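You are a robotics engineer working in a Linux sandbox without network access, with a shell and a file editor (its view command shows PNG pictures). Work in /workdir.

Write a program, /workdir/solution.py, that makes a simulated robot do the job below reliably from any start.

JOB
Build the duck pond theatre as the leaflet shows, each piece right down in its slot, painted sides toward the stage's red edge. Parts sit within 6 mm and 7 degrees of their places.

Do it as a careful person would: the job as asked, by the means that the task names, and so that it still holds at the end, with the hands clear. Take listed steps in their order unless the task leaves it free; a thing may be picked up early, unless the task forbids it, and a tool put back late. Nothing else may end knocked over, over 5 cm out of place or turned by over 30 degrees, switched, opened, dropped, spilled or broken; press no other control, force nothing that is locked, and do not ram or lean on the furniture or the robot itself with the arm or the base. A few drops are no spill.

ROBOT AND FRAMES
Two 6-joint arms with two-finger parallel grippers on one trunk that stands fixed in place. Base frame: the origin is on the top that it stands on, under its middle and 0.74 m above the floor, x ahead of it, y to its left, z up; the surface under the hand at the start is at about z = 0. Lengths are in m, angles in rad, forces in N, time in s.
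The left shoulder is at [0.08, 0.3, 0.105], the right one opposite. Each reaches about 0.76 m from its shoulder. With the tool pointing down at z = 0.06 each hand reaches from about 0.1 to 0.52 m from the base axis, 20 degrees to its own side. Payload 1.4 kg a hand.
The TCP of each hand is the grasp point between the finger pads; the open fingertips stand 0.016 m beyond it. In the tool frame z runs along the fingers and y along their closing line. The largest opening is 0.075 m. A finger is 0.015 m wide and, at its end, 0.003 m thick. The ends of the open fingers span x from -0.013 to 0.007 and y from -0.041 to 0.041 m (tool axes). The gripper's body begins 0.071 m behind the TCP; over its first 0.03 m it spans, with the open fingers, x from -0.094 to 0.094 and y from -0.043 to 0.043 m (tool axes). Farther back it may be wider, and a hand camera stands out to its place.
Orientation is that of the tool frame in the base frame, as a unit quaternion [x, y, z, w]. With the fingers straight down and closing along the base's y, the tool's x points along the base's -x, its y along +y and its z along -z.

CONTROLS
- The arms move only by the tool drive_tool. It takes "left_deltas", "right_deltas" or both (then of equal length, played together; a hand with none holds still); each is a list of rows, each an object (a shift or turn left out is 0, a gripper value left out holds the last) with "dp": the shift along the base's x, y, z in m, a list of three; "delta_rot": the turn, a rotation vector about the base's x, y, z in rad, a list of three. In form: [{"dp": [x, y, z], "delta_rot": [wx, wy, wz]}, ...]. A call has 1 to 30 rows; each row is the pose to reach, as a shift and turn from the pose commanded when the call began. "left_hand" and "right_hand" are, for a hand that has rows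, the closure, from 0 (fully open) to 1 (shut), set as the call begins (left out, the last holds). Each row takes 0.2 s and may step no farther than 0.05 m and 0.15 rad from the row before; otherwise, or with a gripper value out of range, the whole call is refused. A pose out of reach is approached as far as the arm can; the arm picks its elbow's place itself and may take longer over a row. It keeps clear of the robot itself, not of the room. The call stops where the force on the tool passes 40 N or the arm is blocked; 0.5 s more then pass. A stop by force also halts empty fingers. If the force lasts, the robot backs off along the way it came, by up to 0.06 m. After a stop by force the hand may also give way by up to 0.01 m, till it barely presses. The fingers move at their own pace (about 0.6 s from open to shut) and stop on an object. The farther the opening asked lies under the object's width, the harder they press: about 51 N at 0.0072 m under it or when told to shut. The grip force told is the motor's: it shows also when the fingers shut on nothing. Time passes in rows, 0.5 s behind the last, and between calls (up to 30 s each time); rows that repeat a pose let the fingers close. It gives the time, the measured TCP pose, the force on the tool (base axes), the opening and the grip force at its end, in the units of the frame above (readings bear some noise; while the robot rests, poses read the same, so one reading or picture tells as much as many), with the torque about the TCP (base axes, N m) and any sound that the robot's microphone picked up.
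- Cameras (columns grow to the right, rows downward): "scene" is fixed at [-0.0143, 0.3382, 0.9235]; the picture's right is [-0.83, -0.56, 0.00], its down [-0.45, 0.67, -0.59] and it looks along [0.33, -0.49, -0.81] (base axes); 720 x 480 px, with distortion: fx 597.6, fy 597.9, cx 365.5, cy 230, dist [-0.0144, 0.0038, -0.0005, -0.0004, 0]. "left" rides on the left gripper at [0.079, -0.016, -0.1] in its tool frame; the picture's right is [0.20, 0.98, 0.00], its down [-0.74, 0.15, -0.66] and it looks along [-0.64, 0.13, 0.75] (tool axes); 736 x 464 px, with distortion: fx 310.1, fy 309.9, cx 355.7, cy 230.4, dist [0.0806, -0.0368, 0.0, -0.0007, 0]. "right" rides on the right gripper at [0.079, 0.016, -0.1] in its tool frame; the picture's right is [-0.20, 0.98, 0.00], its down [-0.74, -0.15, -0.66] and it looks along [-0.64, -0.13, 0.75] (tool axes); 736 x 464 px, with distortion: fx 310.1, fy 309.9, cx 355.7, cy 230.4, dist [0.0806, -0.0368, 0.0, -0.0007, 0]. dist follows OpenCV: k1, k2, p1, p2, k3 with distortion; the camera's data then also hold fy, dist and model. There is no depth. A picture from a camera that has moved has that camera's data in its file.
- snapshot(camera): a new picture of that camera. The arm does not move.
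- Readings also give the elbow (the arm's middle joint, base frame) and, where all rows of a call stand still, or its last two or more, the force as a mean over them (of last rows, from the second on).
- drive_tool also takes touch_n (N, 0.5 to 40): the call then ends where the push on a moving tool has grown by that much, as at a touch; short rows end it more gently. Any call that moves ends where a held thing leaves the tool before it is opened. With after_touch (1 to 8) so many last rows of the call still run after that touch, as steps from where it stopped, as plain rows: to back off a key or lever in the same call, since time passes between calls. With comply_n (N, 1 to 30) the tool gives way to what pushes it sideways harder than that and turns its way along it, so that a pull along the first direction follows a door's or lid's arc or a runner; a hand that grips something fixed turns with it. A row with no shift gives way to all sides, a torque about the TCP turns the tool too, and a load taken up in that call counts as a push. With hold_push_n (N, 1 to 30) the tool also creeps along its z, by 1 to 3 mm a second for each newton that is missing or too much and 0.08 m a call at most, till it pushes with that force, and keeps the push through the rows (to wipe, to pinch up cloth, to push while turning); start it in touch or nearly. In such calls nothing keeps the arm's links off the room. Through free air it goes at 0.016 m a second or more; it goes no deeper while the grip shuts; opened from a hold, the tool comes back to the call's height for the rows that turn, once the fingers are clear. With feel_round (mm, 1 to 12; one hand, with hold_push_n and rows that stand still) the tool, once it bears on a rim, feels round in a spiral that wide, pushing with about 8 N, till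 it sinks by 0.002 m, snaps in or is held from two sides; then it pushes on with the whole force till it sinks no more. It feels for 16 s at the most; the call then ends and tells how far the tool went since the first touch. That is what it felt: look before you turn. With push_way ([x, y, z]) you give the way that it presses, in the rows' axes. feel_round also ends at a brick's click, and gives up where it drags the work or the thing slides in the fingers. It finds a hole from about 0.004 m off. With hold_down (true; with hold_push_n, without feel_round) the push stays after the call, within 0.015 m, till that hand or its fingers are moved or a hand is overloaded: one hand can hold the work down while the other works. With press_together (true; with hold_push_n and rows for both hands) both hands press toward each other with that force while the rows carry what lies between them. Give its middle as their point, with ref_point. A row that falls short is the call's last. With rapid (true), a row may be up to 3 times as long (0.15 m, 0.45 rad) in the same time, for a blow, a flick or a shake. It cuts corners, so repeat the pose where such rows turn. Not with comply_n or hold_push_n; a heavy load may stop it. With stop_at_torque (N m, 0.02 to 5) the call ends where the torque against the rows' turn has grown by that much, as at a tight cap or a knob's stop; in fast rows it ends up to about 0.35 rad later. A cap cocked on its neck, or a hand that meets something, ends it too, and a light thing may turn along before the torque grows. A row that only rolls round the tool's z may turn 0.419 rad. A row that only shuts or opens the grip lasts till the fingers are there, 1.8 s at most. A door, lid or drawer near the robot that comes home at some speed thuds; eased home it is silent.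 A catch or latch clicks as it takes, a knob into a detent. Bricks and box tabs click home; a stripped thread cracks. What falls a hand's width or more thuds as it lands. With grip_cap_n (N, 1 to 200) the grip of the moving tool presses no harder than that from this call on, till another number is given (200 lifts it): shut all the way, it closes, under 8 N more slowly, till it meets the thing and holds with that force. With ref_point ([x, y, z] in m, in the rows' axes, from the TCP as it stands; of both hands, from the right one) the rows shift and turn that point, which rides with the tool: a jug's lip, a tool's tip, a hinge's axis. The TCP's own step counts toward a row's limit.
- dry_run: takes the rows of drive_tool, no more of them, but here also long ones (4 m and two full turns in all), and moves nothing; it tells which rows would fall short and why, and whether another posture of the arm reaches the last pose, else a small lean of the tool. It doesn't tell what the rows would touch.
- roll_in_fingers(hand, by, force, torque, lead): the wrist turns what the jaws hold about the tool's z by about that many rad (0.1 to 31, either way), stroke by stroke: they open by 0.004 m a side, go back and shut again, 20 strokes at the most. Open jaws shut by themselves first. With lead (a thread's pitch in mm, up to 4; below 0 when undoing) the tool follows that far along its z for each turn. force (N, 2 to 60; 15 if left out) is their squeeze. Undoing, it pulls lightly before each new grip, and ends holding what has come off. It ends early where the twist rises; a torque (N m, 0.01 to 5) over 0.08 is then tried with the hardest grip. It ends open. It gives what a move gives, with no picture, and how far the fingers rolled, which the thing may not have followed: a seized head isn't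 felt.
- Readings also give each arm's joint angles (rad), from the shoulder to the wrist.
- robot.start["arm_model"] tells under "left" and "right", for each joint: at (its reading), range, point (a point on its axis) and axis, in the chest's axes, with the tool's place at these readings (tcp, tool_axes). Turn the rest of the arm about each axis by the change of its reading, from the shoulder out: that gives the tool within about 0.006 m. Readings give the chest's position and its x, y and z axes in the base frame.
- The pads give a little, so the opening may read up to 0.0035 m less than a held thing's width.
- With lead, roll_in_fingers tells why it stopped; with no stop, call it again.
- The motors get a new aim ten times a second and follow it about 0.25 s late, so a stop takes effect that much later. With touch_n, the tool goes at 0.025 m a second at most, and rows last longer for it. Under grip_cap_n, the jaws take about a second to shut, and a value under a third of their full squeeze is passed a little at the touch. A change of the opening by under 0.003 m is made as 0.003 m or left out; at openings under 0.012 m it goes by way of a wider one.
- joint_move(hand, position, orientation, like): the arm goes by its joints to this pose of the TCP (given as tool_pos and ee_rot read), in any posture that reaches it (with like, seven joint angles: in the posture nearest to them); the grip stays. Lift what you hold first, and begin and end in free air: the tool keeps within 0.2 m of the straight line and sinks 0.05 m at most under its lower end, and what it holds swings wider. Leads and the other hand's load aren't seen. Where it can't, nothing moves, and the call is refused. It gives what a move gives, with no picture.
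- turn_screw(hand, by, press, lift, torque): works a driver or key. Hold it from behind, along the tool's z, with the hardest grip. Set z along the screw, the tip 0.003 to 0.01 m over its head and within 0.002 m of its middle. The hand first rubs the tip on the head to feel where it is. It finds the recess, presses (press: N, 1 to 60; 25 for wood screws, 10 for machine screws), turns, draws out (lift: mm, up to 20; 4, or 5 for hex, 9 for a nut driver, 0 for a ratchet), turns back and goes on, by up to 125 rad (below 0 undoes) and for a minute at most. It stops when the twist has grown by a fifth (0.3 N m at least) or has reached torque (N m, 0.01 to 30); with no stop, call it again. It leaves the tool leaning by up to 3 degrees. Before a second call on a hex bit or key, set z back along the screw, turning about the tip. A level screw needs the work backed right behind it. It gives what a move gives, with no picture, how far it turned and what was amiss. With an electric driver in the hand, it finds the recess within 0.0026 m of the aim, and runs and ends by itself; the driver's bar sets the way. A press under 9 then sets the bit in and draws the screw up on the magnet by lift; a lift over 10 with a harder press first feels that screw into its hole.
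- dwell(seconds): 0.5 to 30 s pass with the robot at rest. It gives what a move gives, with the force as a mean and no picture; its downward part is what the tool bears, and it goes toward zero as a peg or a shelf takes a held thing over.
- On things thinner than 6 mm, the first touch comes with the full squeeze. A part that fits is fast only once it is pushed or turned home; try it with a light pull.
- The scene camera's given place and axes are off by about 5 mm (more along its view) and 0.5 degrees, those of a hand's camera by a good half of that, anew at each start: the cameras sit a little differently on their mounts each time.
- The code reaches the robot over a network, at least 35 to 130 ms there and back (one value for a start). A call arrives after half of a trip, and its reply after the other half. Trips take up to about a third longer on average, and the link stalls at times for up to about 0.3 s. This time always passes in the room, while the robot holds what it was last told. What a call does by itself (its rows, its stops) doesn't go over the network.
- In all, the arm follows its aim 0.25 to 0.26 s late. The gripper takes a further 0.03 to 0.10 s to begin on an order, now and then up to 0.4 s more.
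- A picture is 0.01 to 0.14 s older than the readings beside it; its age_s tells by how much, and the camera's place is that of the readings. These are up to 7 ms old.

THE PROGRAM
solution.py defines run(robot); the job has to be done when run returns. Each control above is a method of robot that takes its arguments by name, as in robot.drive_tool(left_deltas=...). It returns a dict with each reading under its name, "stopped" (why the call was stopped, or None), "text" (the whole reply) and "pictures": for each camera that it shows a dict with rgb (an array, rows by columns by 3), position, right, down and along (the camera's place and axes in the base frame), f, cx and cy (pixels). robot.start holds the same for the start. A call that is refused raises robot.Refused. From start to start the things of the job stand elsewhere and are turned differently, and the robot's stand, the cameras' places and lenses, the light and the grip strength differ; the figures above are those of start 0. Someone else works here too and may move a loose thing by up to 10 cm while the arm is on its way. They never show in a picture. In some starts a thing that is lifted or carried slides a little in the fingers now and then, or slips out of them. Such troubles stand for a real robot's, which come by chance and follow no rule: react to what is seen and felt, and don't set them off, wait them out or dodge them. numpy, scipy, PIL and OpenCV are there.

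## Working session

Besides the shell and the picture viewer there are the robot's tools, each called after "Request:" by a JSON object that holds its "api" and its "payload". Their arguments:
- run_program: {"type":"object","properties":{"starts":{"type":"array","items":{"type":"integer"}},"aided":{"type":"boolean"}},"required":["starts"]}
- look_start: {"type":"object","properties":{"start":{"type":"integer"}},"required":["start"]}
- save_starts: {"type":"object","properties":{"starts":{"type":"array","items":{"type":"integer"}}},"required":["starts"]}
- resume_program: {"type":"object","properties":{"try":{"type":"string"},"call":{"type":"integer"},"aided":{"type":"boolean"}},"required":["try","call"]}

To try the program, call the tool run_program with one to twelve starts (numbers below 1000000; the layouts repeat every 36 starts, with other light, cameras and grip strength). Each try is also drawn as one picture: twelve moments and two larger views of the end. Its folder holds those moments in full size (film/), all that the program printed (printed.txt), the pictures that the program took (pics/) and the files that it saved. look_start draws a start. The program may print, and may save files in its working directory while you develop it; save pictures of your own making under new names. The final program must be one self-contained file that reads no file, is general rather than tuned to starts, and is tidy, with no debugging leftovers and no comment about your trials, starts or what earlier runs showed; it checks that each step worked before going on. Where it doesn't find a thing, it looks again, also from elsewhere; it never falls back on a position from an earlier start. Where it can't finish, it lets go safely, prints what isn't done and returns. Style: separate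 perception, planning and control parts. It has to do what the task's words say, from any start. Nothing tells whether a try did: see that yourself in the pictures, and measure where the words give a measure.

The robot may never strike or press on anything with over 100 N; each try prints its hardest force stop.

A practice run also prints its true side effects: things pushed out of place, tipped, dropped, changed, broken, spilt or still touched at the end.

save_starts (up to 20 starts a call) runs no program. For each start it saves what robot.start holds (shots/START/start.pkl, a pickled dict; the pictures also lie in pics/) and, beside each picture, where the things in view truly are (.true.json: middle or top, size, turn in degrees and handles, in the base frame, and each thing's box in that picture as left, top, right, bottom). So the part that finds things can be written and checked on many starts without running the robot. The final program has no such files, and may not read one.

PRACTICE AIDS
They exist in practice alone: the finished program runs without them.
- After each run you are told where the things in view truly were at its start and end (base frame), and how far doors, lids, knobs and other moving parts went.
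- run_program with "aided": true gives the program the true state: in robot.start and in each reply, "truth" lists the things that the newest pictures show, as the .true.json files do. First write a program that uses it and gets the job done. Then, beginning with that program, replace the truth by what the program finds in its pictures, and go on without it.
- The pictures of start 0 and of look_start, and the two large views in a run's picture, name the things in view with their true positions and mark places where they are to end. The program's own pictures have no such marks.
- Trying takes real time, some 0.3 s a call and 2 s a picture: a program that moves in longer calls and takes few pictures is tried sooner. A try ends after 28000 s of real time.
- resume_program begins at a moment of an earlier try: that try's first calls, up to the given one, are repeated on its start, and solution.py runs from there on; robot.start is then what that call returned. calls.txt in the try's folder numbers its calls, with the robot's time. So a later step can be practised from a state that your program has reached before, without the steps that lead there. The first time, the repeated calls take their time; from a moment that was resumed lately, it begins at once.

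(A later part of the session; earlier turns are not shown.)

Request:
{"api": "run_program", "payload": {"starts": [478,514,550,586,622,658,694,730]}}

```text
start 478: the program ran to its end; ended at 783 s after 296 calls; force stops 0; side effects: none; picture: runs/028_start478/film.png
truly, at the start (base frame, m): sky flat middle [0.509, 0.157, 0.088], turned -90.0 degrees; hill flat middle [0.509, -0.377, 0.056], turned -90.0 degrees; apple tree middle [0.439, 0.212, 0.073], turned -90.0 degrees; cherry tree middle [0.439, 0.102, 0.073], turned -90.0 degrees; long wave strip middle [0.439, -0.377, 0.032], turned -90.0 degrees; mother duck middle [0.369, 0.211, 0.046], turned -90.0 degrees; duckling middle [0.369, 0.096, 0.034], turned -90.0 degrees; duckling middle [0.369, -0.314, 0.034], turned -90.0 degrees; short wave strip middle [0.304, 0.157, 0.026], turned -90.0 degrees; reed clump middle [0.369, -0.385, 0.046], turned -90.0 degrees; reed clump middle [0.369, -0.45, 0.046], turned -90.0 degrees; card sun middle [0.246, 0.157, 0.059], turned -90.0 degrees; curtain pillar middle [0.304, -0.332, 0.087], turned -90.0 degrees; curtain pillar middle [0.304, -0.422, 0.087], turned -90.0 degrees; star arch middle [0.554, -0.284, 0.01], turned 90.0 degrees; theatre board middle [0.374, -0.11, 0.03], turned -90.0 degrees
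truly, at the end (base frame, m): sky flat middle [0.509, 0.157, 0.088], turned -90.0 degrees; hill flat middle [0.381, -0.11, 0.061], turned -90.0 degrees; apple tree middle [0.439, 0.212, 0.073], turned -90.0 degrees; cherry tree middle [0.439, 0.102, 0.073], turned -90.0 degrees; long wave strip middle [0.325, -0.109, 0.037], turned -90.0 degrees; mother duck middle [0.369, 0.211, 0.046], turned -90.0 degrees; duckling middle [0.369, 0.096, 0.034], turned -90.0 degrees; duckling middle [0.369, -0.314, 0.034], turned -90.0 degrees; short wave strip middle [0.304, 0.157, 0.026], turned -90.0 degrees; reed clump middle [0.369, -0.385, 0.046], turned -90.0 degrees; reed clump middle [0.369, -0.45, 0.046], turned -90.0 degrees; card sun middle [0.246, 0.157, 0.059], turned -90.0 degrees; curtain pillar middle [0.243, -0.002, 0.092], turned -90.0 degrees; curtain pillar middle [0.243, -0.218, 0.092], turned -91.0 degrees; star arch middle [0.243, -0.111, 0.177], turned -90.0 degrees
done True 6
calls 296 real 1184 in calls 819 cpu 188 MB 399

start 514: the program ran to its end; ended at 885 s after 353 calls; force stops 0; side effects: none; picture: runs/028_start514/film.png
truly, at the start (base frame, m): sky flat middle [0.509, 0.157, 0.088], turned -90.0 degrees; hill flat middle [0.509, -0.377, 0.056], turned -90.0 degrees; apple tree middle [0.439, 0.212, 0.073], turned -90.0 degrees; cherry tree middle [0.439, 0.102, 0.073], turned -90.0 degrees; long wave strip middle [0.439, -0.377, 0.032], turned -90.0 degrees; mother duck middle [0.369, 0.211, 0.046], turned -90.0 degrees; duckling middle [0.369, 0.096, 0.034], turned -90.0 degrees; duckling middle [0.369, -0.314, 0.034], turned -90.0 degrees; short wave strip middle [0.304, 0.157, 0.026], turned -90.0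 degrees; reed clump middle [0.369, -0.385, 0.046], turned -90.0 degrees; reed clump middle [0.369, -0.45, 0.046], turned -90.0 degrees; card sun middle [0.246, 0.157, 0.059], turned -90.0 degrees; curtain pillar middle [0.304, -0.332, 0.087], turned -90.0 degrees; curtain pillar middle [0.304, -0.422, 0.087], turned -90.0 degrees; star arch middle [0.554, -0.284, 0.01], turned 90.0 degrees; theatre board middle [0.374, -0.11, 0.03], turned -90.0 degrees
truly, at the end (base frame, m): sky flat middle [0.509, 0.157, 0.088], turned -90.0 degrees; hill flat middle [0.381, -0.11, 0.061], turned -90.0 degrees; apple tree middle [0.439, 0.212, 0.073], turned -90.0 degrees; cherry tree middle [0.439, 0.102, 0.073], turned -90.0 degrees; long wave strip middle [0.325, -0.111, 0.037], turned -90.0 degrees; mother duck middle [0.369, 0.211, 0.046], turned -90.0 degrees; duckling middle [0.369, 0.096, 0.034], turned -90.0 degrees; duckling middle [0.369, -0.314, 0.034], turned -90.0 degrees; short wave strip middle [0.304, 0.157, 0.026], turned -90.0 degrees; reed clump middle [0.369, -0.385, 0.046], turned -90.0 degrees; reed clump middle [0.369, -0.45, 0.046], turned -90.0 degrees; card sun middle [0.246, 0.157, 0.059], turned -90.0 degrees; curtain pillar middle [0.243, -0.002, 0.092], turned -90.0 degrees; curtain pillar middle [0.243, -0.218, 0.092], turned -91.0 degrees; star arch middle [0.243, -0.109, 0.177], turned -90.0 degrees
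done True 6
calls 353 real 1390 in calls 973 cpu 215 MB 415

start 550: the program ran to its end; ended at 726 s after 266 calls; force stops 0; side effects: none; picture: runs/028_start550/film.png
truly, at the start (base frame, m): sky flat middle [0.509, 0.157, 0.088], turned -90.0 degrees; hill flat middle [0.509, -0.377, 0.056], turned -90.0 degrees; apple tree middle [0.439, 0.212, 0.073], turned -90.0 degrees; cherry tree middle [0.439, 0.102, 0.073], turned -90.0 degrees; long wave strip middle [0.439, -0.377, 0.032], turned -90.0 degrees; mother duck middle [0.369, 0.211, 0.046], turned -90.0 degrees; duckling middle [0.369, 0.096, 0.034], turned -90.0 degrees; duckling middle [0.369, -0.314, 0.034], turned -90.0 degrees; short wave strip middle [0.304, 0.157, 0.026], turned -90.0 degrees; reed clump middle [0.369, -0.385, 0.046], turned -90.0 degrees; reed clump middle [0.369, -0.45, 0.046], turned -90.0 degrees; card sun middle [0.246, 0.157, 0.059], turned -90.0 degrees; curtain pillar middle [0.304, -0.332, 0.087], turned -90.0 degrees; curtain pillar middle [0.304, -0.422, 0.087], turned -90.0 degrees; star arch middle [0.554, -0.284, 0.01], turned 90.0 degrees; theatre board middle [0.374, -0.11, 0.03], turned -90.0 degrees
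truly, at the end (base frame, m): sky flat middle [0.509, 0.157, 0.088], turned -90.0 degrees; hill flat middle [0.381, -0.11, 0.061], turned -90.0 degrees; apple tree middle [0.439, 0.212, 0.073], turned -90.0 degrees; cherry tree middle [0.439, 0.102, 0.073], turned -90.0 degrees; long wave strip middle [0.325, -0.11, 0.037], turned -90.0 degrees; duckling middle [0.369, 0.096, 0.034], turned -90.0 degrees; duckling middle [0.369, -0.314, 0.034], turned -90.0 degrees; reed clump middle [0.369, -0.385, 0.046], turned -90.0 degrees; reed clump middle [0.369, -0.45, 0.046], turned -90.0 degrees; curtain pillar middle [0.243, -0.002, 0.092], turned -90.0 degrees; curtain pillar middle [0.243, -0.218, 0.092], turned -91.0 degrees; star arch middle [0.243, -0.11, 0.177], turned -90.0 degrees
done True 5
calls 266 real 1205 in calls 810 cpu 195 MB 399

start 586: the program ran to its end; ended at 903 s after 318 calls; force stops 0; side effects: none; picture: runs/028_start586/film.png
truly, at the start (base frame, m): sky flat middle [0.509, 0.157, 0.088], turned -90.0 degrees; hill flat middle [0.509, -0.377, 0.056], turned -90.0 degrees; apple tree middle [0.439, 0.212, 0.073], turned -90.0 degrees; cherry tree middle [0.439, 0.102, 0.073], turned -90.0 degrees; long wave strip middle [0.439, -0.377, 0.032], turned -90.0 degrees; mother duck middle [0.369, 0.211, 0.046], turned -90.0 degrees; duckling middle [0.369, 0.096, 0.034], turned -90.0 degrees; duckling middle [0.369, -0.314, 0.034], turned -90.0 degrees; short wave strip middle [0.304, 0.157, 0.026], turned -90.0 degrees; reed clump middle [0.369, -0.385, 0.046], turned -90.0 degrees; reed clump middle [0.369, -0.45, 0.046], turned -90.0 degrees; card sun middle [0.246, 0.157, 0.059], turned -90.0 degrees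; curtain pillar middle [0.304, -0.332, 0.087], turned -89.0 degrees; curtain pillar middle [0.304, -0.422, 0.087], turned -90.0 degrees; star arch middle [0.554, -0.284, 0.01], turned 90.0 degrees; theatre board middle [0.374, -0.11, 0.03], turned -90.0 degrees
truly, at the end (base frame, m): sky flat middle [0.509, 0.157, 0.088], turned -90.0 degrees; hill flat middle [0.381, -0.11, 0.061], turned -90.0 degrees; apple tree middle [0.439, 0.212, 0.073], turned -90.0 degrees; cherry tree middle [0.439, 0.102, 0.073], turned -90.0 degrees; long wave strip middle [0.325, -0.111, 0.037], turned -90.0 degrees; mother duck middle [0.369, 0.211, 0.046], turned -90.0 degrees; duckling middle [0.369, 0.096, 0.034], turned -90.0 degrees; duckling middle [0.369, -0.314, 0.034], turned -90.0 degrees; short wave strip middle [0.304, 0.157, 0.026], turned -90.0 degrees; reed clump middle [0.369, -0.385, 0.046], turned -90.0 degrees; reed clump middle [0.369, -0.45, 0.046], turned -90.0 degrees; card sun middle [0.246, 0.157, 0.059], turned -90.0 degrees; curtain pillar middle [0.243, -0.002, 0.092], turned -90.0 degrees; curtain pillar middle [0.243, -0.218, 0.092], turned -91.0 degrees; star arch middle [0.243, -0.11, 0.177], turned -90.0 degrees
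A step failed: the right arm does not reach
A step failed: the right arm does not reach
done True 9
calls 318 real 1347 in calls 884 cpu 252 MB 397

start 622: the program ran to its end; ended at 792 s after 320 calls; force stops 0; side effects: none; picture: runs/028_start622/film.png
truly, at the start (base frame, m): sky flat middle [0.509, 0.157, 0.088], turned -90.0 degrees; hill flat middle [0.509, -0.377, 0.056], turned -90.0 degrees; apple tree middle [0.439, 0.212, 0.073], turned -90.0 degrees; cherry tree middle [0.439, 0.102, 0.073], turned -90.0 degrees; long wave strip middle [0.439, -0.377, 0.032], turned -90.0 degrees; mother duck middle [0.369, 0.211, 0.046], turned -90.0 degrees; duckling middle [0.369, 0.096, 0.034], turned -90.0 degrees; duckling middle [0.369, -0.314, 0.034], turned -90.0 degrees; short wave strip middle [0.304, 0.157, 0.026], turned -90.0 degrees; reed clump middle [0.369, -0.385, 0.046], turned -90.0 degrees; reed clump middle [0.369, -0.45, 0.046], turned -90.0 degrees; card sun middle [0.246, 0.157, 0.059], turned -90.0 degrees; curtain pillar middle [0.304, -0.332, 0.087], turned -90.0 degrees; curtain pillar middle [0.304, -0.422, 0.087], turned -90.0 degrees; star arch middle [0.554, -0.284, 0.01], turned 90.0 degrees; theatre board middle [0.374, -0.11, 0.03], turned -90.0 degrees
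truly, at the end (base frame, m): sky flat middle [0.509, 0.157, 0.088], turned -90.0 degrees; hill flat middle [0.381, -0.11, 0.061], turned -90.0 degrees; apple tree middle [0.439, 0.212, 0.073], turned -90.0 degrees; cherry tree middle [0.439, 0.102, 0.073], turned -90.0 degrees; long wave strip middle [0.325, -0.11, 0.037], turned -90.0 degrees; mother duck middle [0.369, 0.211, 0.046], turned -90.0 degrees; duckling middle [0.369, 0.096, 0.034], turned -90.0 degrees; duckling middle [0.369, -0.314, 0.034], turned -90.0 degrees; short wave strip middle [0.304, 0.157, 0.026], turned -90.0 degrees; reed clump middle [0.369, -0.385, 0.046], turned -90.0 degrees; reed clump middle [0.369, -0.45, 0.046], turned -90.0 degrees; card sun middle [0.246, 0.157, 0.059], turned -90.0 degrees; curtain pillar middle [0.243, -0.003, 0.092], turned -90.0 degrees; curtain pillar middle [0.243, -0.218, 0.092], turned -91.0 degrees; star arch middle [0.243, -0.111, 0.177], turned -90.0 degrees
done True 5
calls 320 real 1292 in calls 923 cpu 190 MB 397

start 658: the program ran to its end; ended at 795 s after 296 calls; force stops 0; side effects: none; picture: runs/028_start658/film.png
truly, at the start (base frame, m): sky flat middle [0.509, 0.157, 0.088], turned -90.0 degrees; hill flat middle [0.509, -0.377, 0.056], turned -90.0 degrees; apple tree middle [0.439, 0.212, 0.073], turned -90.0 degrees; cherry tree middle [0.439, 0.102, 0.073], turned -90.0 degrees; long wave strip middle [0.439, -0.377, 0.032], turned -90.0 degrees; mother duck middle [0.369, 0.211, 0.046], turned -90.0 degrees; duckling middle [0.369, 0.096, 0.034], turned -90.0 degrees; duckling middle [0.369, -0.314, 0.034], turned -90.0 degrees; short wave strip middle [0.304, 0.157, 0.026], turned -90.0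 degrees; reed clump middle [0.369, -0.385, 0.046], turned -90.0 degrees; reed clump middle [0.369, -0.45, 0.046], turned -90.0 degrees; card sun middle [0.246, 0.157, 0.059], turned -90.0 degrees; curtain pillar middle [0.304, -0.332, 0.087], turned -90.0 degrees; curtain pillar middle [0.304, -0.422, 0.087], turned -90.0 degrees; star arch middle [0.554, -0.284, 0.01], turned 90.0 degrees; theatre board middle [0.374, -0.11, 0.03], turned -90.0 degrees
truly, at the end (base frame, m): sky flat middle [0.509, 0.157, 0.088], turned -90.0 degrees; hill flat middle [0.381, -0.111, 0.061], turned -90.0 degrees; apple tree middle [0.439, 0.212, 0.073], turned -90.0 degrees; cherry tree middle [0.439, 0.102, 0.073], turned -90.0 degrees; long wave strip middle [0.325, -0.11, 0.037], turned -90.0 degrees; duckling middle [0.369, 0.096, 0.034], turned -90.0 degrees; duckling middle [0.369, -0.314, 0.034], turned -90.0 degrees; reed clump middle [0.369, -0.385, 0.046], turned -90.0 degrees; reed clump middle [0.369, -0.45, 0.046], turned -90.0 degrees; curtain pillar middle [0.243, -0.002, 0.092], turned -90.0 degrees; curtain pillar middle [0.243, -0.218, 0.092], turned -91.0 degrees; star arch middle [0.243, -0.11, 0.177], turned -90.0 degrees
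A step failed: the fingers have missed the arch
A step failed: the right arm does not reach
A step failed: no way for the fingers to the arch
done True 7
calls 296 real 1231 in calls 831 cpu 194 MB 397

start 694: the program ran to its end; ended at 625 s after 241 calls; force stops 0; side effects: none; picture: runs/028_start694/film.png
truly, at the start (base frame, m): sky flat middle [0.509, 0.157, 0.088], turned -90.0 degrees; hill flat middle [0.509, -0.377, 0.056], turned -90.0 degrees; apple tree middle [0.439, 0.212, 0.073], turned -90.0 degrees; cherry tree middle [0.439, 0.102, 0.073], turned -90.0 degrees; long wave strip middle [0.439, -0.377, 0.032], turned -90.0 degrees; mother duck middle [0.369, 0.211, 0.046], turned -90.0 degrees; duckling middle [0.369, 0.096, 0.034], turned -90.0 degrees; duckling middle [0.369, -0.314, 0.034], turned -90.0 degrees; short wave strip middle [0.304, 0.157, 0.026], turned -90.0 degrees; reed clump middle [0.369, -0.385, 0.046], turned -90.0 degrees; reed clump middle [0.369, -0.45, 0.046], turned -90.0 degrees; curtain pillar middle [0.304, -0.332, 0.087], turned -90.0 degrees; curtain pillar middle [0.304, -0.422, 0.087], turned -90.0 degrees; star arch middle [0.554, -0.284, 0.01], turned 90.0 degrees; theatre board middle [0.374, -0.11, 0.03], turned -90.0 degrees; theatre stage middle [0.326, -0.11, 0.019], turned -90.0 degrees
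truly, at the end (base frame, m): sky flat middle [0.509, 0.157, 0.088], turned -90.0 degrees; hill flat middle [0.381, -0.11, 0.061], turned -90.0 degrees; long wave strip middle [0.325, -0.11, 0.037], turned -90.0 degrees; mother duck middle [0.369, 0.211, 0.046], turned -90.0 degrees; duckling middle [0.369, 0.096, 0.034], turned -90.0 degrees; duckling middle [0.369, -0.314, 0.034], turned -90.0 degrees; short wave strip middle [0.304, 0.157, 0.026], turned -90.0 degrees; reed clump middle [0.369, -0.385, 0.046], turned -90.0 degrees; reed clump middle [0.369, -0.45, 0.046], turned -90.0 degrees; card sun middle [0.246, 0.157, 0.059], turned -90.0 degrees; curtain pillar middle [0.243, -0.002, 0.092], turned -90.0 degrees; curtain pillar middle [0.243, -0.218, 0.092], turned -91.0 degrees; star arch middle [0.243, -0.11, 0.177], turned -90.0 degrees
done True 3
calls 241 real 1006 in calls 742 cpu 140 MB 409

start 730: the program ran to its end; ended at 974 s after 386 calls; force stops 0; side effects: none; picture: runs/028_start730/film.png
truly, at the start (base frame, m): sky flat middle [0.509, 0.157, 0.088], turned -90.0 degrees; hill flat middle [0.509, -0.377, 0.056], turned -90.0 degrees; apple tree middle [0.439, 0.212, 0.073], turned -90.0 degrees; cherry tree middle [0.439, 0.102, 0.073], turned -90.0 degrees; long wave strip middle [0.439, -0.377, 0.032], turned -90.0 degrees; mother duck middle [0.369, 0.211, 0.046], turned -90.0 degrees; duckling middle [0.369, 0.096, 0.034], turned -90.0 degrees; duckling middle [0.369, -0.314, 0.034], turned -90.0 degrees; short wave strip middle [0.304, 0.157, 0.026], turned -90.0 degrees; reed clump middle [0.369, -0.385, 0.046], turned -90.0 degrees; reed clump middle [0.369, -0.45, 0.046], turned -90.0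 degrees; card sun middle [0.246, 0.157, 0.059], turned -90.0 degrees; curtain pillar middle [0.304, -0.332, 0.087], turned -90.0 degrees; curtain pillar middle [0.304, -0.422, 0.087], turned -90.0 degrees; star arch middle [0.554, -0.284, 0.01], turned 90.0 degrees; theatre board middle [0.374, -0.11, 0.03], turned -90.0 degrees
truly, at the end (base frame, m): sky flat middle [0.509, 0.157, 0.088], turned -90.0 degrees; hill flat middle [0.381, -0.11, 0.061], turned -90.0 degrees; apple tree middle [0.439, 0.212, 0.073], turned -90.0 degrees; cherry tree middle [0.439, 0.102, 0.073], turned -90.0 degrees; long wave strip middle [0.325, -0.11, 0.037], turned -90.0 degrees; mother duck middle [0.369, 0.211, 0.046], turned -90.0 degrees; duckling middle [0.369, 0.096, 0.034], turned -90.0 degrees; duckling middle [0.369, -0.314, 0.034], turned -90.0 degrees; short wave strip middle [0.304, 0.157, 0.026], turned -90.0 degrees; reed clump middle [0.369, -0.385, 0.046], turned -90.0 degrees; reed clump middle [0.369, -0.45, 0.046], turned -90.0 degrees; card sun middle [0.246, 0.157, 0.059], turned -90.0 degrees; curtain pillar middle [0.243, -0.003, 0.092], turned -90.0 degrees; curtain pillar middle [0.243, -0.218, 0.092], turned -90.0 degrees; star arch middle [0.243, -0.11, 0.177], turned -90.0 degrees
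A step failed: the right arm does not reach
!! 232 drive_tool stopped in row 17 (right hand): the held thing left the tool; the commanded pose is now the measured one ["right joints allow a turn about the tool's z of: [2.618, -1.571]", 'stopped in row 17 (right hand): the held thing left the tool; the commanded pose is now the measured one']
A step failed: the right arm stopped: stopped in row 17 (right hand): the held thing left the tool; the commanded pose is now the measured one
A step failed: the arch has slipped out of the right hand
done True 9
calls 386 real 1513 in calls 1085 cpu 241 MB 396
```

```bash
cd /workdir; for s in 478 514 550 586 622 658 694 730; do echo "=== $s"; awk '/== .* arch/{p=1} p' runs/028_start$s/full.txt | grep -v "  look\|proposal" | awk '/locate/{l=$0;next} {if(l!=""){print l;l=""} print}' | grep -E "failed|grasp|shut|swung|grip|locate|shoved|plunged" | cut -c1-130 | head -40; done
```

```text
=== 478
  [190] locate arch 2 2 [ 227.  -173.8   10.9] [110.5   0.1 142.1]
  [190] grasp arch right [-1.   0.2 -0. ] [18.  44.  19.5] 0.03808948522403585
  [199] shoved [ 11.9  -1.4 -11.8  15.9  32.3   9. ] [11.9 -1.7  0. ]
  [204] locate arch 2 2 [ 232.1 -174.3    7.1] [-124.9   -1.6 -128.5]
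  [204] grasp arch right [-0.8 -0.5  0.2] [20.1 40.3 18.5] 0.03938069123746584
  [211] shoved [  9.1  -2.  -10.8  15.9   6.    3.5] [ 5.8 -1.6  0. ]
  [216] locate arch 2 2 [ 234.9 -175.     7.4] [-124.    -3.  -128.3]
  [216] grasp arch right [-0.9  0.4  0.1] [11.4 79.4 16.1] 0.03424124026790399
  [227] shut [  0.2  -0.4  -4.   -9.1 -46.4 -11.7] 0.0364 0.03424124026790399
  [235] locate arch 2 2 [ 236.  -251.4    7.2] [-123.9   -3.2 -128. ]
  [235] grasp arch right [-0.8  0.6  0.1] [16.1 13.7 19.4] 0.03956662838338551
  [245] shut [ 0.2 -0.6 -7.1 -8.7  0.4 -5.2] 0.0409 0.03956662838338551
  [247] grip [ -4.3  -1.1  -3.6 -36.2 -75.9 -55.6]
  [252] grasp arch left [ 0.  -0.8 -0.6] [  0.  110.   22.9] 0.013000000000000001
  [261] shut [  0.8  -0.6   0.7  -6.4  10.1 -21.5] 0.0121 0.013000000000000001
  [284] plunged [-0.3 -0.6  8.   0.3 -0.6  5.3] 0
=== 514
  [170] locate arch 2 2 [ 227.3 -173.9   10.9] [104.7   0.3 146.1]
  [170] grasp arch right [-1.  -0.2 -0.2] [13.8 65.8 21. ] 0.035596218489312666
  [180] shoved [15.6 -1.5 -8.6 25.6 28.6  1.5] [12. -1.  0.]
  [185] locate arch 2 2 [ 232.7 -174.9    7.2] [-123.8   -2.4 -128.5]
  [185] grasp arch right [-0.8  0.6  0. ] [ 16.1 103.6  15.3] 0.030562574955460605
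  [196] shut [-1.  -0.6 -3.9 -3.6 69.  -0.9] 0.0328 0.030562574955460605
  [204] locate arch 2 2 [ 230.1 -276.8    7.2] [-124.1   -1.4 -129. ]
  [204] grasp arch right [-0.8  0.6  0. ] [ 12.2 111.6  14.5] 0.029426229680361692
  [212] shut [ -0.5  -1.4  -4.7  -1.1 128.2  -9.1] 0.0337 0.029426229680361692
  [221] locate arch 2 2 [ 229.9 -344.9    7.1] [-124.6   -1.2 -129. ]
  [221] grasp arch right [-0.8  0.6  0. ] [ 8.9 48.  18.6] 0.03758577505644076
  [231] shut [ -2.8  -0.3  -1.9 -12.   16.5  -2.9] 0.0403 0.03758577505644076
  [234] grip [  0.4  -1.6   1.7   2.6 -72.9 -28.6]
  [239] grasp arch left [ 0.  -0.6 -0.8] [  0.  -44.   29.5] 0.013000000000000001
  [247] shut [-0.7 -1.3  0.7  2.5 -3.3  7.2] 0.0119 0.013000000000000001
  [267] plunged [ 0.5 -1.2 10.1 -0.2 -1.2  9.1] 0
  [286] plunged [-0.5 -0.1 10.  -0.6 -0.1  8.1] 1
  [302] plunged [ 0.9  1.2 10.   1.6  1.2 12.9] 2
  [314] plunged [-1.4  0.6  9.6 -1.   0.6 12.1] 3
  [322] plunged [ 0.5  1.3 10.3  0.3  1.3 12.7] 4
  [342] plunged [-0.2 -1.2  6.  -0.5 -1.2  3.1] 5
=== 550
  [176] locate arch 3 2 [ 227.1 -174.2   12.1] [105.    0.1 146. ]
  [176] grasp arch right [-1.   0.2 -0.2] [10.6 54.1 21.1] 0.03752172211416994
  [183] shoved [  9.9  -0.6  -5.    0.9 -19.3   6.3] [ 8.8 -1.7  0. ]
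  [190] locate arch 3 3 [ 231.7 -175.5    7.3] [-123.2   -1.6 -129.6]
  [190] grasp arch right [-0.8 -0.5  0.2] [20.1 68.1 17.2] 0.03728482258444315
  [198] shoved [12.3 -4.  -9.8  7.9 -8.3  0.7] [ 5.7 -1.9  0. ]
  [203] locate arch 2 2 [ 236.1 -174.9    7.2] [-122.7   -4.4 -127.7]
  [203] grasp arch right [-1.  -0.   0.1] [ 8.6 52.1 17.9] 0.03744977862577182
  [213] shut [  1.5  -0.6  -2.6  -2.5 -56.   -3.9] 0.0387 0.03744977862577182
  [216] grip [  1.1  -0.1  -1.3 -99.4   6.7   0.3]
  [221] grasp arch left [ 0.  -0.6 -0.8] [  0. -33.  36.] 0.013000000000000001
  [227] shut [-0.2 -0.   1.7 -6.7  2.1  2.9] 0.012 0.013000000000000001
  [254] plunged [-0.1  1.9  7.7  0.5  2.   1.4] 0
=== 586
  [169] locate arch 3 3 [ 227.1 -174.4   11. ] [110.4  -0.1 142.1]
  [169] grasp arch right [-1.   0.2 -0.1] [14.1 63.5 19.9] 0.036269973727592414
  [176] shoved [ 7.7  0.5 -3.8 14.4 86.1 -2.9] [ 9.  -0.5  0. ]
  [181] locate arch 2 2 [ 228.1 -173.9   10.4] [110.9   0.2 141.6]
  [181] grasp arch right [-0.9  0.4 -0.1] [15.3 59.7 20.2] 0.03658017611619513
  [188] shoved [ 11.6   0.1  -7.   -4.  -58.4  -2.9] [9.  0.4 0. ]
  [193] locate arch 2 2 [ 232.4 -174.6    7. ] [-123.6   -2.2 -129.1]
  [193] grasp arch right [-0.8  0.6  0.1] [20.1 87.2 16.7] 0.03342402088472893
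  [201] shoved [ 8.3  1.1 -9.5 -5.6 47.2 -3.2] [3.  0.4 0. ]
  [206] locate arch 2 2 [ 232.7 -174.6    6.6] [-123.6   -2.6 -129.1]
  [206] grasp arch right [-0.8  0.6  0. ] [ 16.1 124.8  13.3] 0.026647451983958223
  [216] shut [ -1.4  -0.  -11.1 -10.1 -37.1  -6.2] 0.0312 0.026647451983958223
A step failed: the right arm does not reach
  [225] locate arch 2 2 [ 231.5 -294.8    7. ] [-124.1   -2.2 -128.6]
  [225] grasp arch right [-0.9  0.4  0.1] [11.4 97.3 14.9] 0.03173257625763381
  [234] shut [  1.8  -0.4  -3.6 -13.1 -35.4  -3.4] 0.035 0.03173257625763381
A step failed: the right arm does not reach
  [243] locate arch 2 2 [ 231.9 -322.6    7.1] [-123.6   -2.3 -128.9]
  [243] grasp arch right [-0.8  0.6  0.1] [20.1 52.8 18.5] 0.03760804068830521
  [251] shoved [13.4  0.9 -8.3 -5.1 19.1 -7. ] [5.9 1.1 0. ]
  [256] locate arch 2 2 [ 236.5 -322.2    7.6] [-122.4   -4.7 -127.8]
  [256] grasp arch right [-0.8  0.6  0. ] [16.1 12.2 19.5] 0.03925174602069984
  [266] shut [  2.   -0.3  -7.5  -2.4 -43.5  -0.4] 0.0395 0.03925174602069984
  [269] grip [ -2.2  -0.   -7.9  20.5 -17.3 -33.3]
  [274] grasp arch left [ 0.  -0.8 -0.6] [ 0.  77.   9.8] 0.013000000000000001
  [281] shut [0.3 0.  0.7 0.3 0.7 7.5] 0.0122 0.013000000000000001
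  [306] plunged [0.6 0.  8.4 1.1 0.1 3.8] 0
=== 622
  [176] locate arch 3 2 [ 227.1 -174.    10.8] [-111.5    0.  -141.2]
  [176] grasp arch right [-0.9  0.4  0. ] [19.2 61.3 19.2] 0.036832440659322764
  [186] shoved [18.9 -0.1 -9.6  3.3 97.3 -5.5] [11.9  1.5  0. ]
  [191] locate arch 2 2 [ 233.8 -175.4    6.9] [-123.9   -2.8 -128. ]
  [191] grasp arch right [-0.8  0.6  0. ] [12.2 97.  15.8] 0.03174250001998924
  [206] shut [ 3.7  1.1 -4.3 -0.6 55.1  0.8] 0.035 0.03174250001998924
  [214] locate arch 2 2 [ 236.5 -267.3    7.3] [-123.1   -4.7 -127.2]
  [214] grasp arch right [-0.8  0.6  0.1] [16.1  2.3 19.5] 0.039513719066162904
  [223] shut [ 0.4 -0.4 -9.4  0.2 -7.5 -1.9] 0.0409 0.039513719066162904
  [226] grip [ -5.8  -0.7  -4.8 -42.8 -35.4 -34.9]
  [232] grasp arch left [ 0.  -0.6 -0.8] [ 0.  88.  26.2] 0.013000000000000001
  [240] shut [-0.   0.5 -0.8  6.6 -5.7  0.3] 0.0123 0.013000000000000001
  [267] plunged [ 1.4 -1.9  9.8  0.8 -1.9  9.2] 0
  [281] plunged [ 1.1 -1.8  8.6  1.9 -1.8  9.6] 1
  [296] plunged [ 1.7 -0.6  9.5  1.4 -0.6  9.4] 2
  [307] plunged [-0.8 -0.1  6.7 -0.8 -0.   2.5] 3
=== 658
  [169] locate arch 2 2 [ 227.6 -173.7   10.1] [111.7   0.1 140.7]
  [169] grasp arch right [-0.9 -0.4  0. ] [19.2 51.1 19.5] 0.03718017235747618
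  [178] shoved [ 16.6  -0.7 -11.7  15.2  -6.   -4.9] [12.  -0.2  0. ]
  [183] locate arch 2 2 [ 234.3 -174.7    6.7] [-123.6   -2.9 -128.9]
  [183] grasp arch right [-0.9  0.4  0.1] [ 11.4 107.1  14. ] 0.03010936831717306
  [194] shut [  1.7   0.4   1.6  10.2 -66.2  -9.8] 0.0 0.03010936831717306
A step failed: the fingers have missed the arch
  [200] locate arch 2 2 [ 244.4 -176.2    7.1] [-121.4   -8.5 -125.4]
  [200] grasp arch right [-0.9  0.4  0.1] [11.4 85.9 15.7] 0.03338253377417475
  [208] shut [  1.2   0.7  -3.   -1.3 -58.6  -2.8] 0.0364 0.03338253377417475
A step failed: the right arm does not reach
  [217] locate arch 2 2 [ 245.7 -224.7    6.9] [-121.2   -9.  -124.9]
  [217] grasp arch right [-1.   0.2  0.1] [10.2 17.7 18.6] 0.03908563889458261
  [235] shut [  1.1   0.1  -4.2 -22.6  52.7  -6.5] 0.04 0.03908563889458261
  [238] grip [  -0.4    1.    -2.3 -107.8   -8.2   29.3]
  [243] grasp arch left [ 0.  -0.9 -0.5] [  0.  110.   16.4] 0.013000000000000001
A step failed: no way for the fingers to the arch
  [250] grasp arch left [ 0.  -0.9 -0.5] [ 0.  88.  16.4] 0.013000000000000001
  [256] shut [-0.1 -0.6  0.8 -2.8 -3.9 -3.8] 0.0122 0.013000000000000001
  [283] plunged [0.1 0.1 7.8 0.2 0.1 3.2] 0
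=== 694
  [172] locate arch 2 2 [ 225.3 -179.    20.5] [-118.3    3.  -132.7]
  [172] grasp arch right [-1.  0.  0.] [ 8.6 -9.7 19.7] 0.039260928306387576
  [185] shut [  0.9  -0.1  -6.4 -14.4 -12.2  -0.7] 0.0391 0.039260928306387576
  [188] grip [ -0.9   0.4  -5.8 -23.4 -15.6   1.8]
  [194] grasp arch left [ 0.  -1.  -0.2] [ 0.  88.  13.1] 0.013000000000000001
  [202] shut [ 0.2  0.5 -0.2 -0.   3.8  2.7] 0.0121 0.013000000000000001
  [227] plunged [ 0.6 -0.3  6.9  0.3 -0.2  1.7] 0
=== 730
  [172] locate arch 2 2 [ 226.7 -173.5   10.4] [114.   -0.  139.2]
  [172] grasp arch right [-0.9  0.4 -0.1] [19.3 69.9 18.3] 0.035693168830877746
  [181] shoved [ 11.8  -2.4 -10.9   0.7   7.6   9.9] [11.8 -2.3  0. ]
  [186] locate arch 2 2 [ 231.9 -174.7    6.8] [-124.    -1.8 -129.2]
  [186] grasp arch right [-0.8 -0.5  0.2] [20.1 53.4 17.9] 0.038956823315645324
  [194] shoved [  9.6  -3.4 -10.6   4.9   7.5  -0.2] [ 5.7 -1.9  0. ]
  [199] locate arch 2 2 [ 235.  -175.7    7.2] [-123.6   -3.8 -127.1]
  [199] grasp arch right [-1.   0.   0.1] [ 8.6 78.2 16. ] 0.034899765488665226
  [209] shut [ -0.4  -0.5  -7.6  19.7 -32.9  -2.1] 0.038 0.034899765488665226
A step failed: the right arm does not reach
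  [218] locate arch 2 2 [ 237.4 -218.     7.2] [-124.2   -2.6 -127.9]
  [218] grasp arch right [-1.  -0.2  0.1] [10.2 21.4 18.5] 0.038876087366529685
  [228] shut [ -0.7   0.1  -3.7   7.6 -36.7   1.1] 0.0401 0.038876087366529685
  [231] grip [  2.3   0.9  -4.   62.6   8.9 -11. ]
A step failed: the right arm stopped: stopped in row 17 (right hand): the held thing left the tool; the commanded pose is now the 
A step failed: the arch has slipped out of the right hand
  [241] locate arch 3 3 [180.7 -61.1  20.4] [118.2 -25.8 100.9]
  [241] grasp arch right [-0.9 -0.4  0. ] [ 8.2  0.6 19.7] 0.03932515837640458
  [250] shut [ 2.8  0.7 -6.5 23.2  5.7 -3.6] 0.0401 0.03932515837640458
  [253] grip [ 0.5  0.3 -5.5 -5.7 11.1 -2.4]
  [259] grasp arch left [ 0.  -0.9 -0.3] [ 0.  55.  16.4] 0.013000000000000001
  [271] shut [ 0.4 -1.2 -0.8  7.2 26.9 -3.6] 0.0122 0.013000000000000001
  [298] plunged [ 3.9 -1.5  9.8  2.2 -1.5  7.9] 0
  [322] plunged [ 4.3 -3.4  9.6  1.7 -3.3  9.5] 1
  [333] plunged [ 4.3 -1.7  9.3  2.  -1.7  9.6] 2
  [352] plunged [ 2.1 -4.5  9.6 -1.4 -4.4 10.3] 3
  [373] plunged [ 0.9  4.7  3.2 -0.9  4.7  0.2] 4
```

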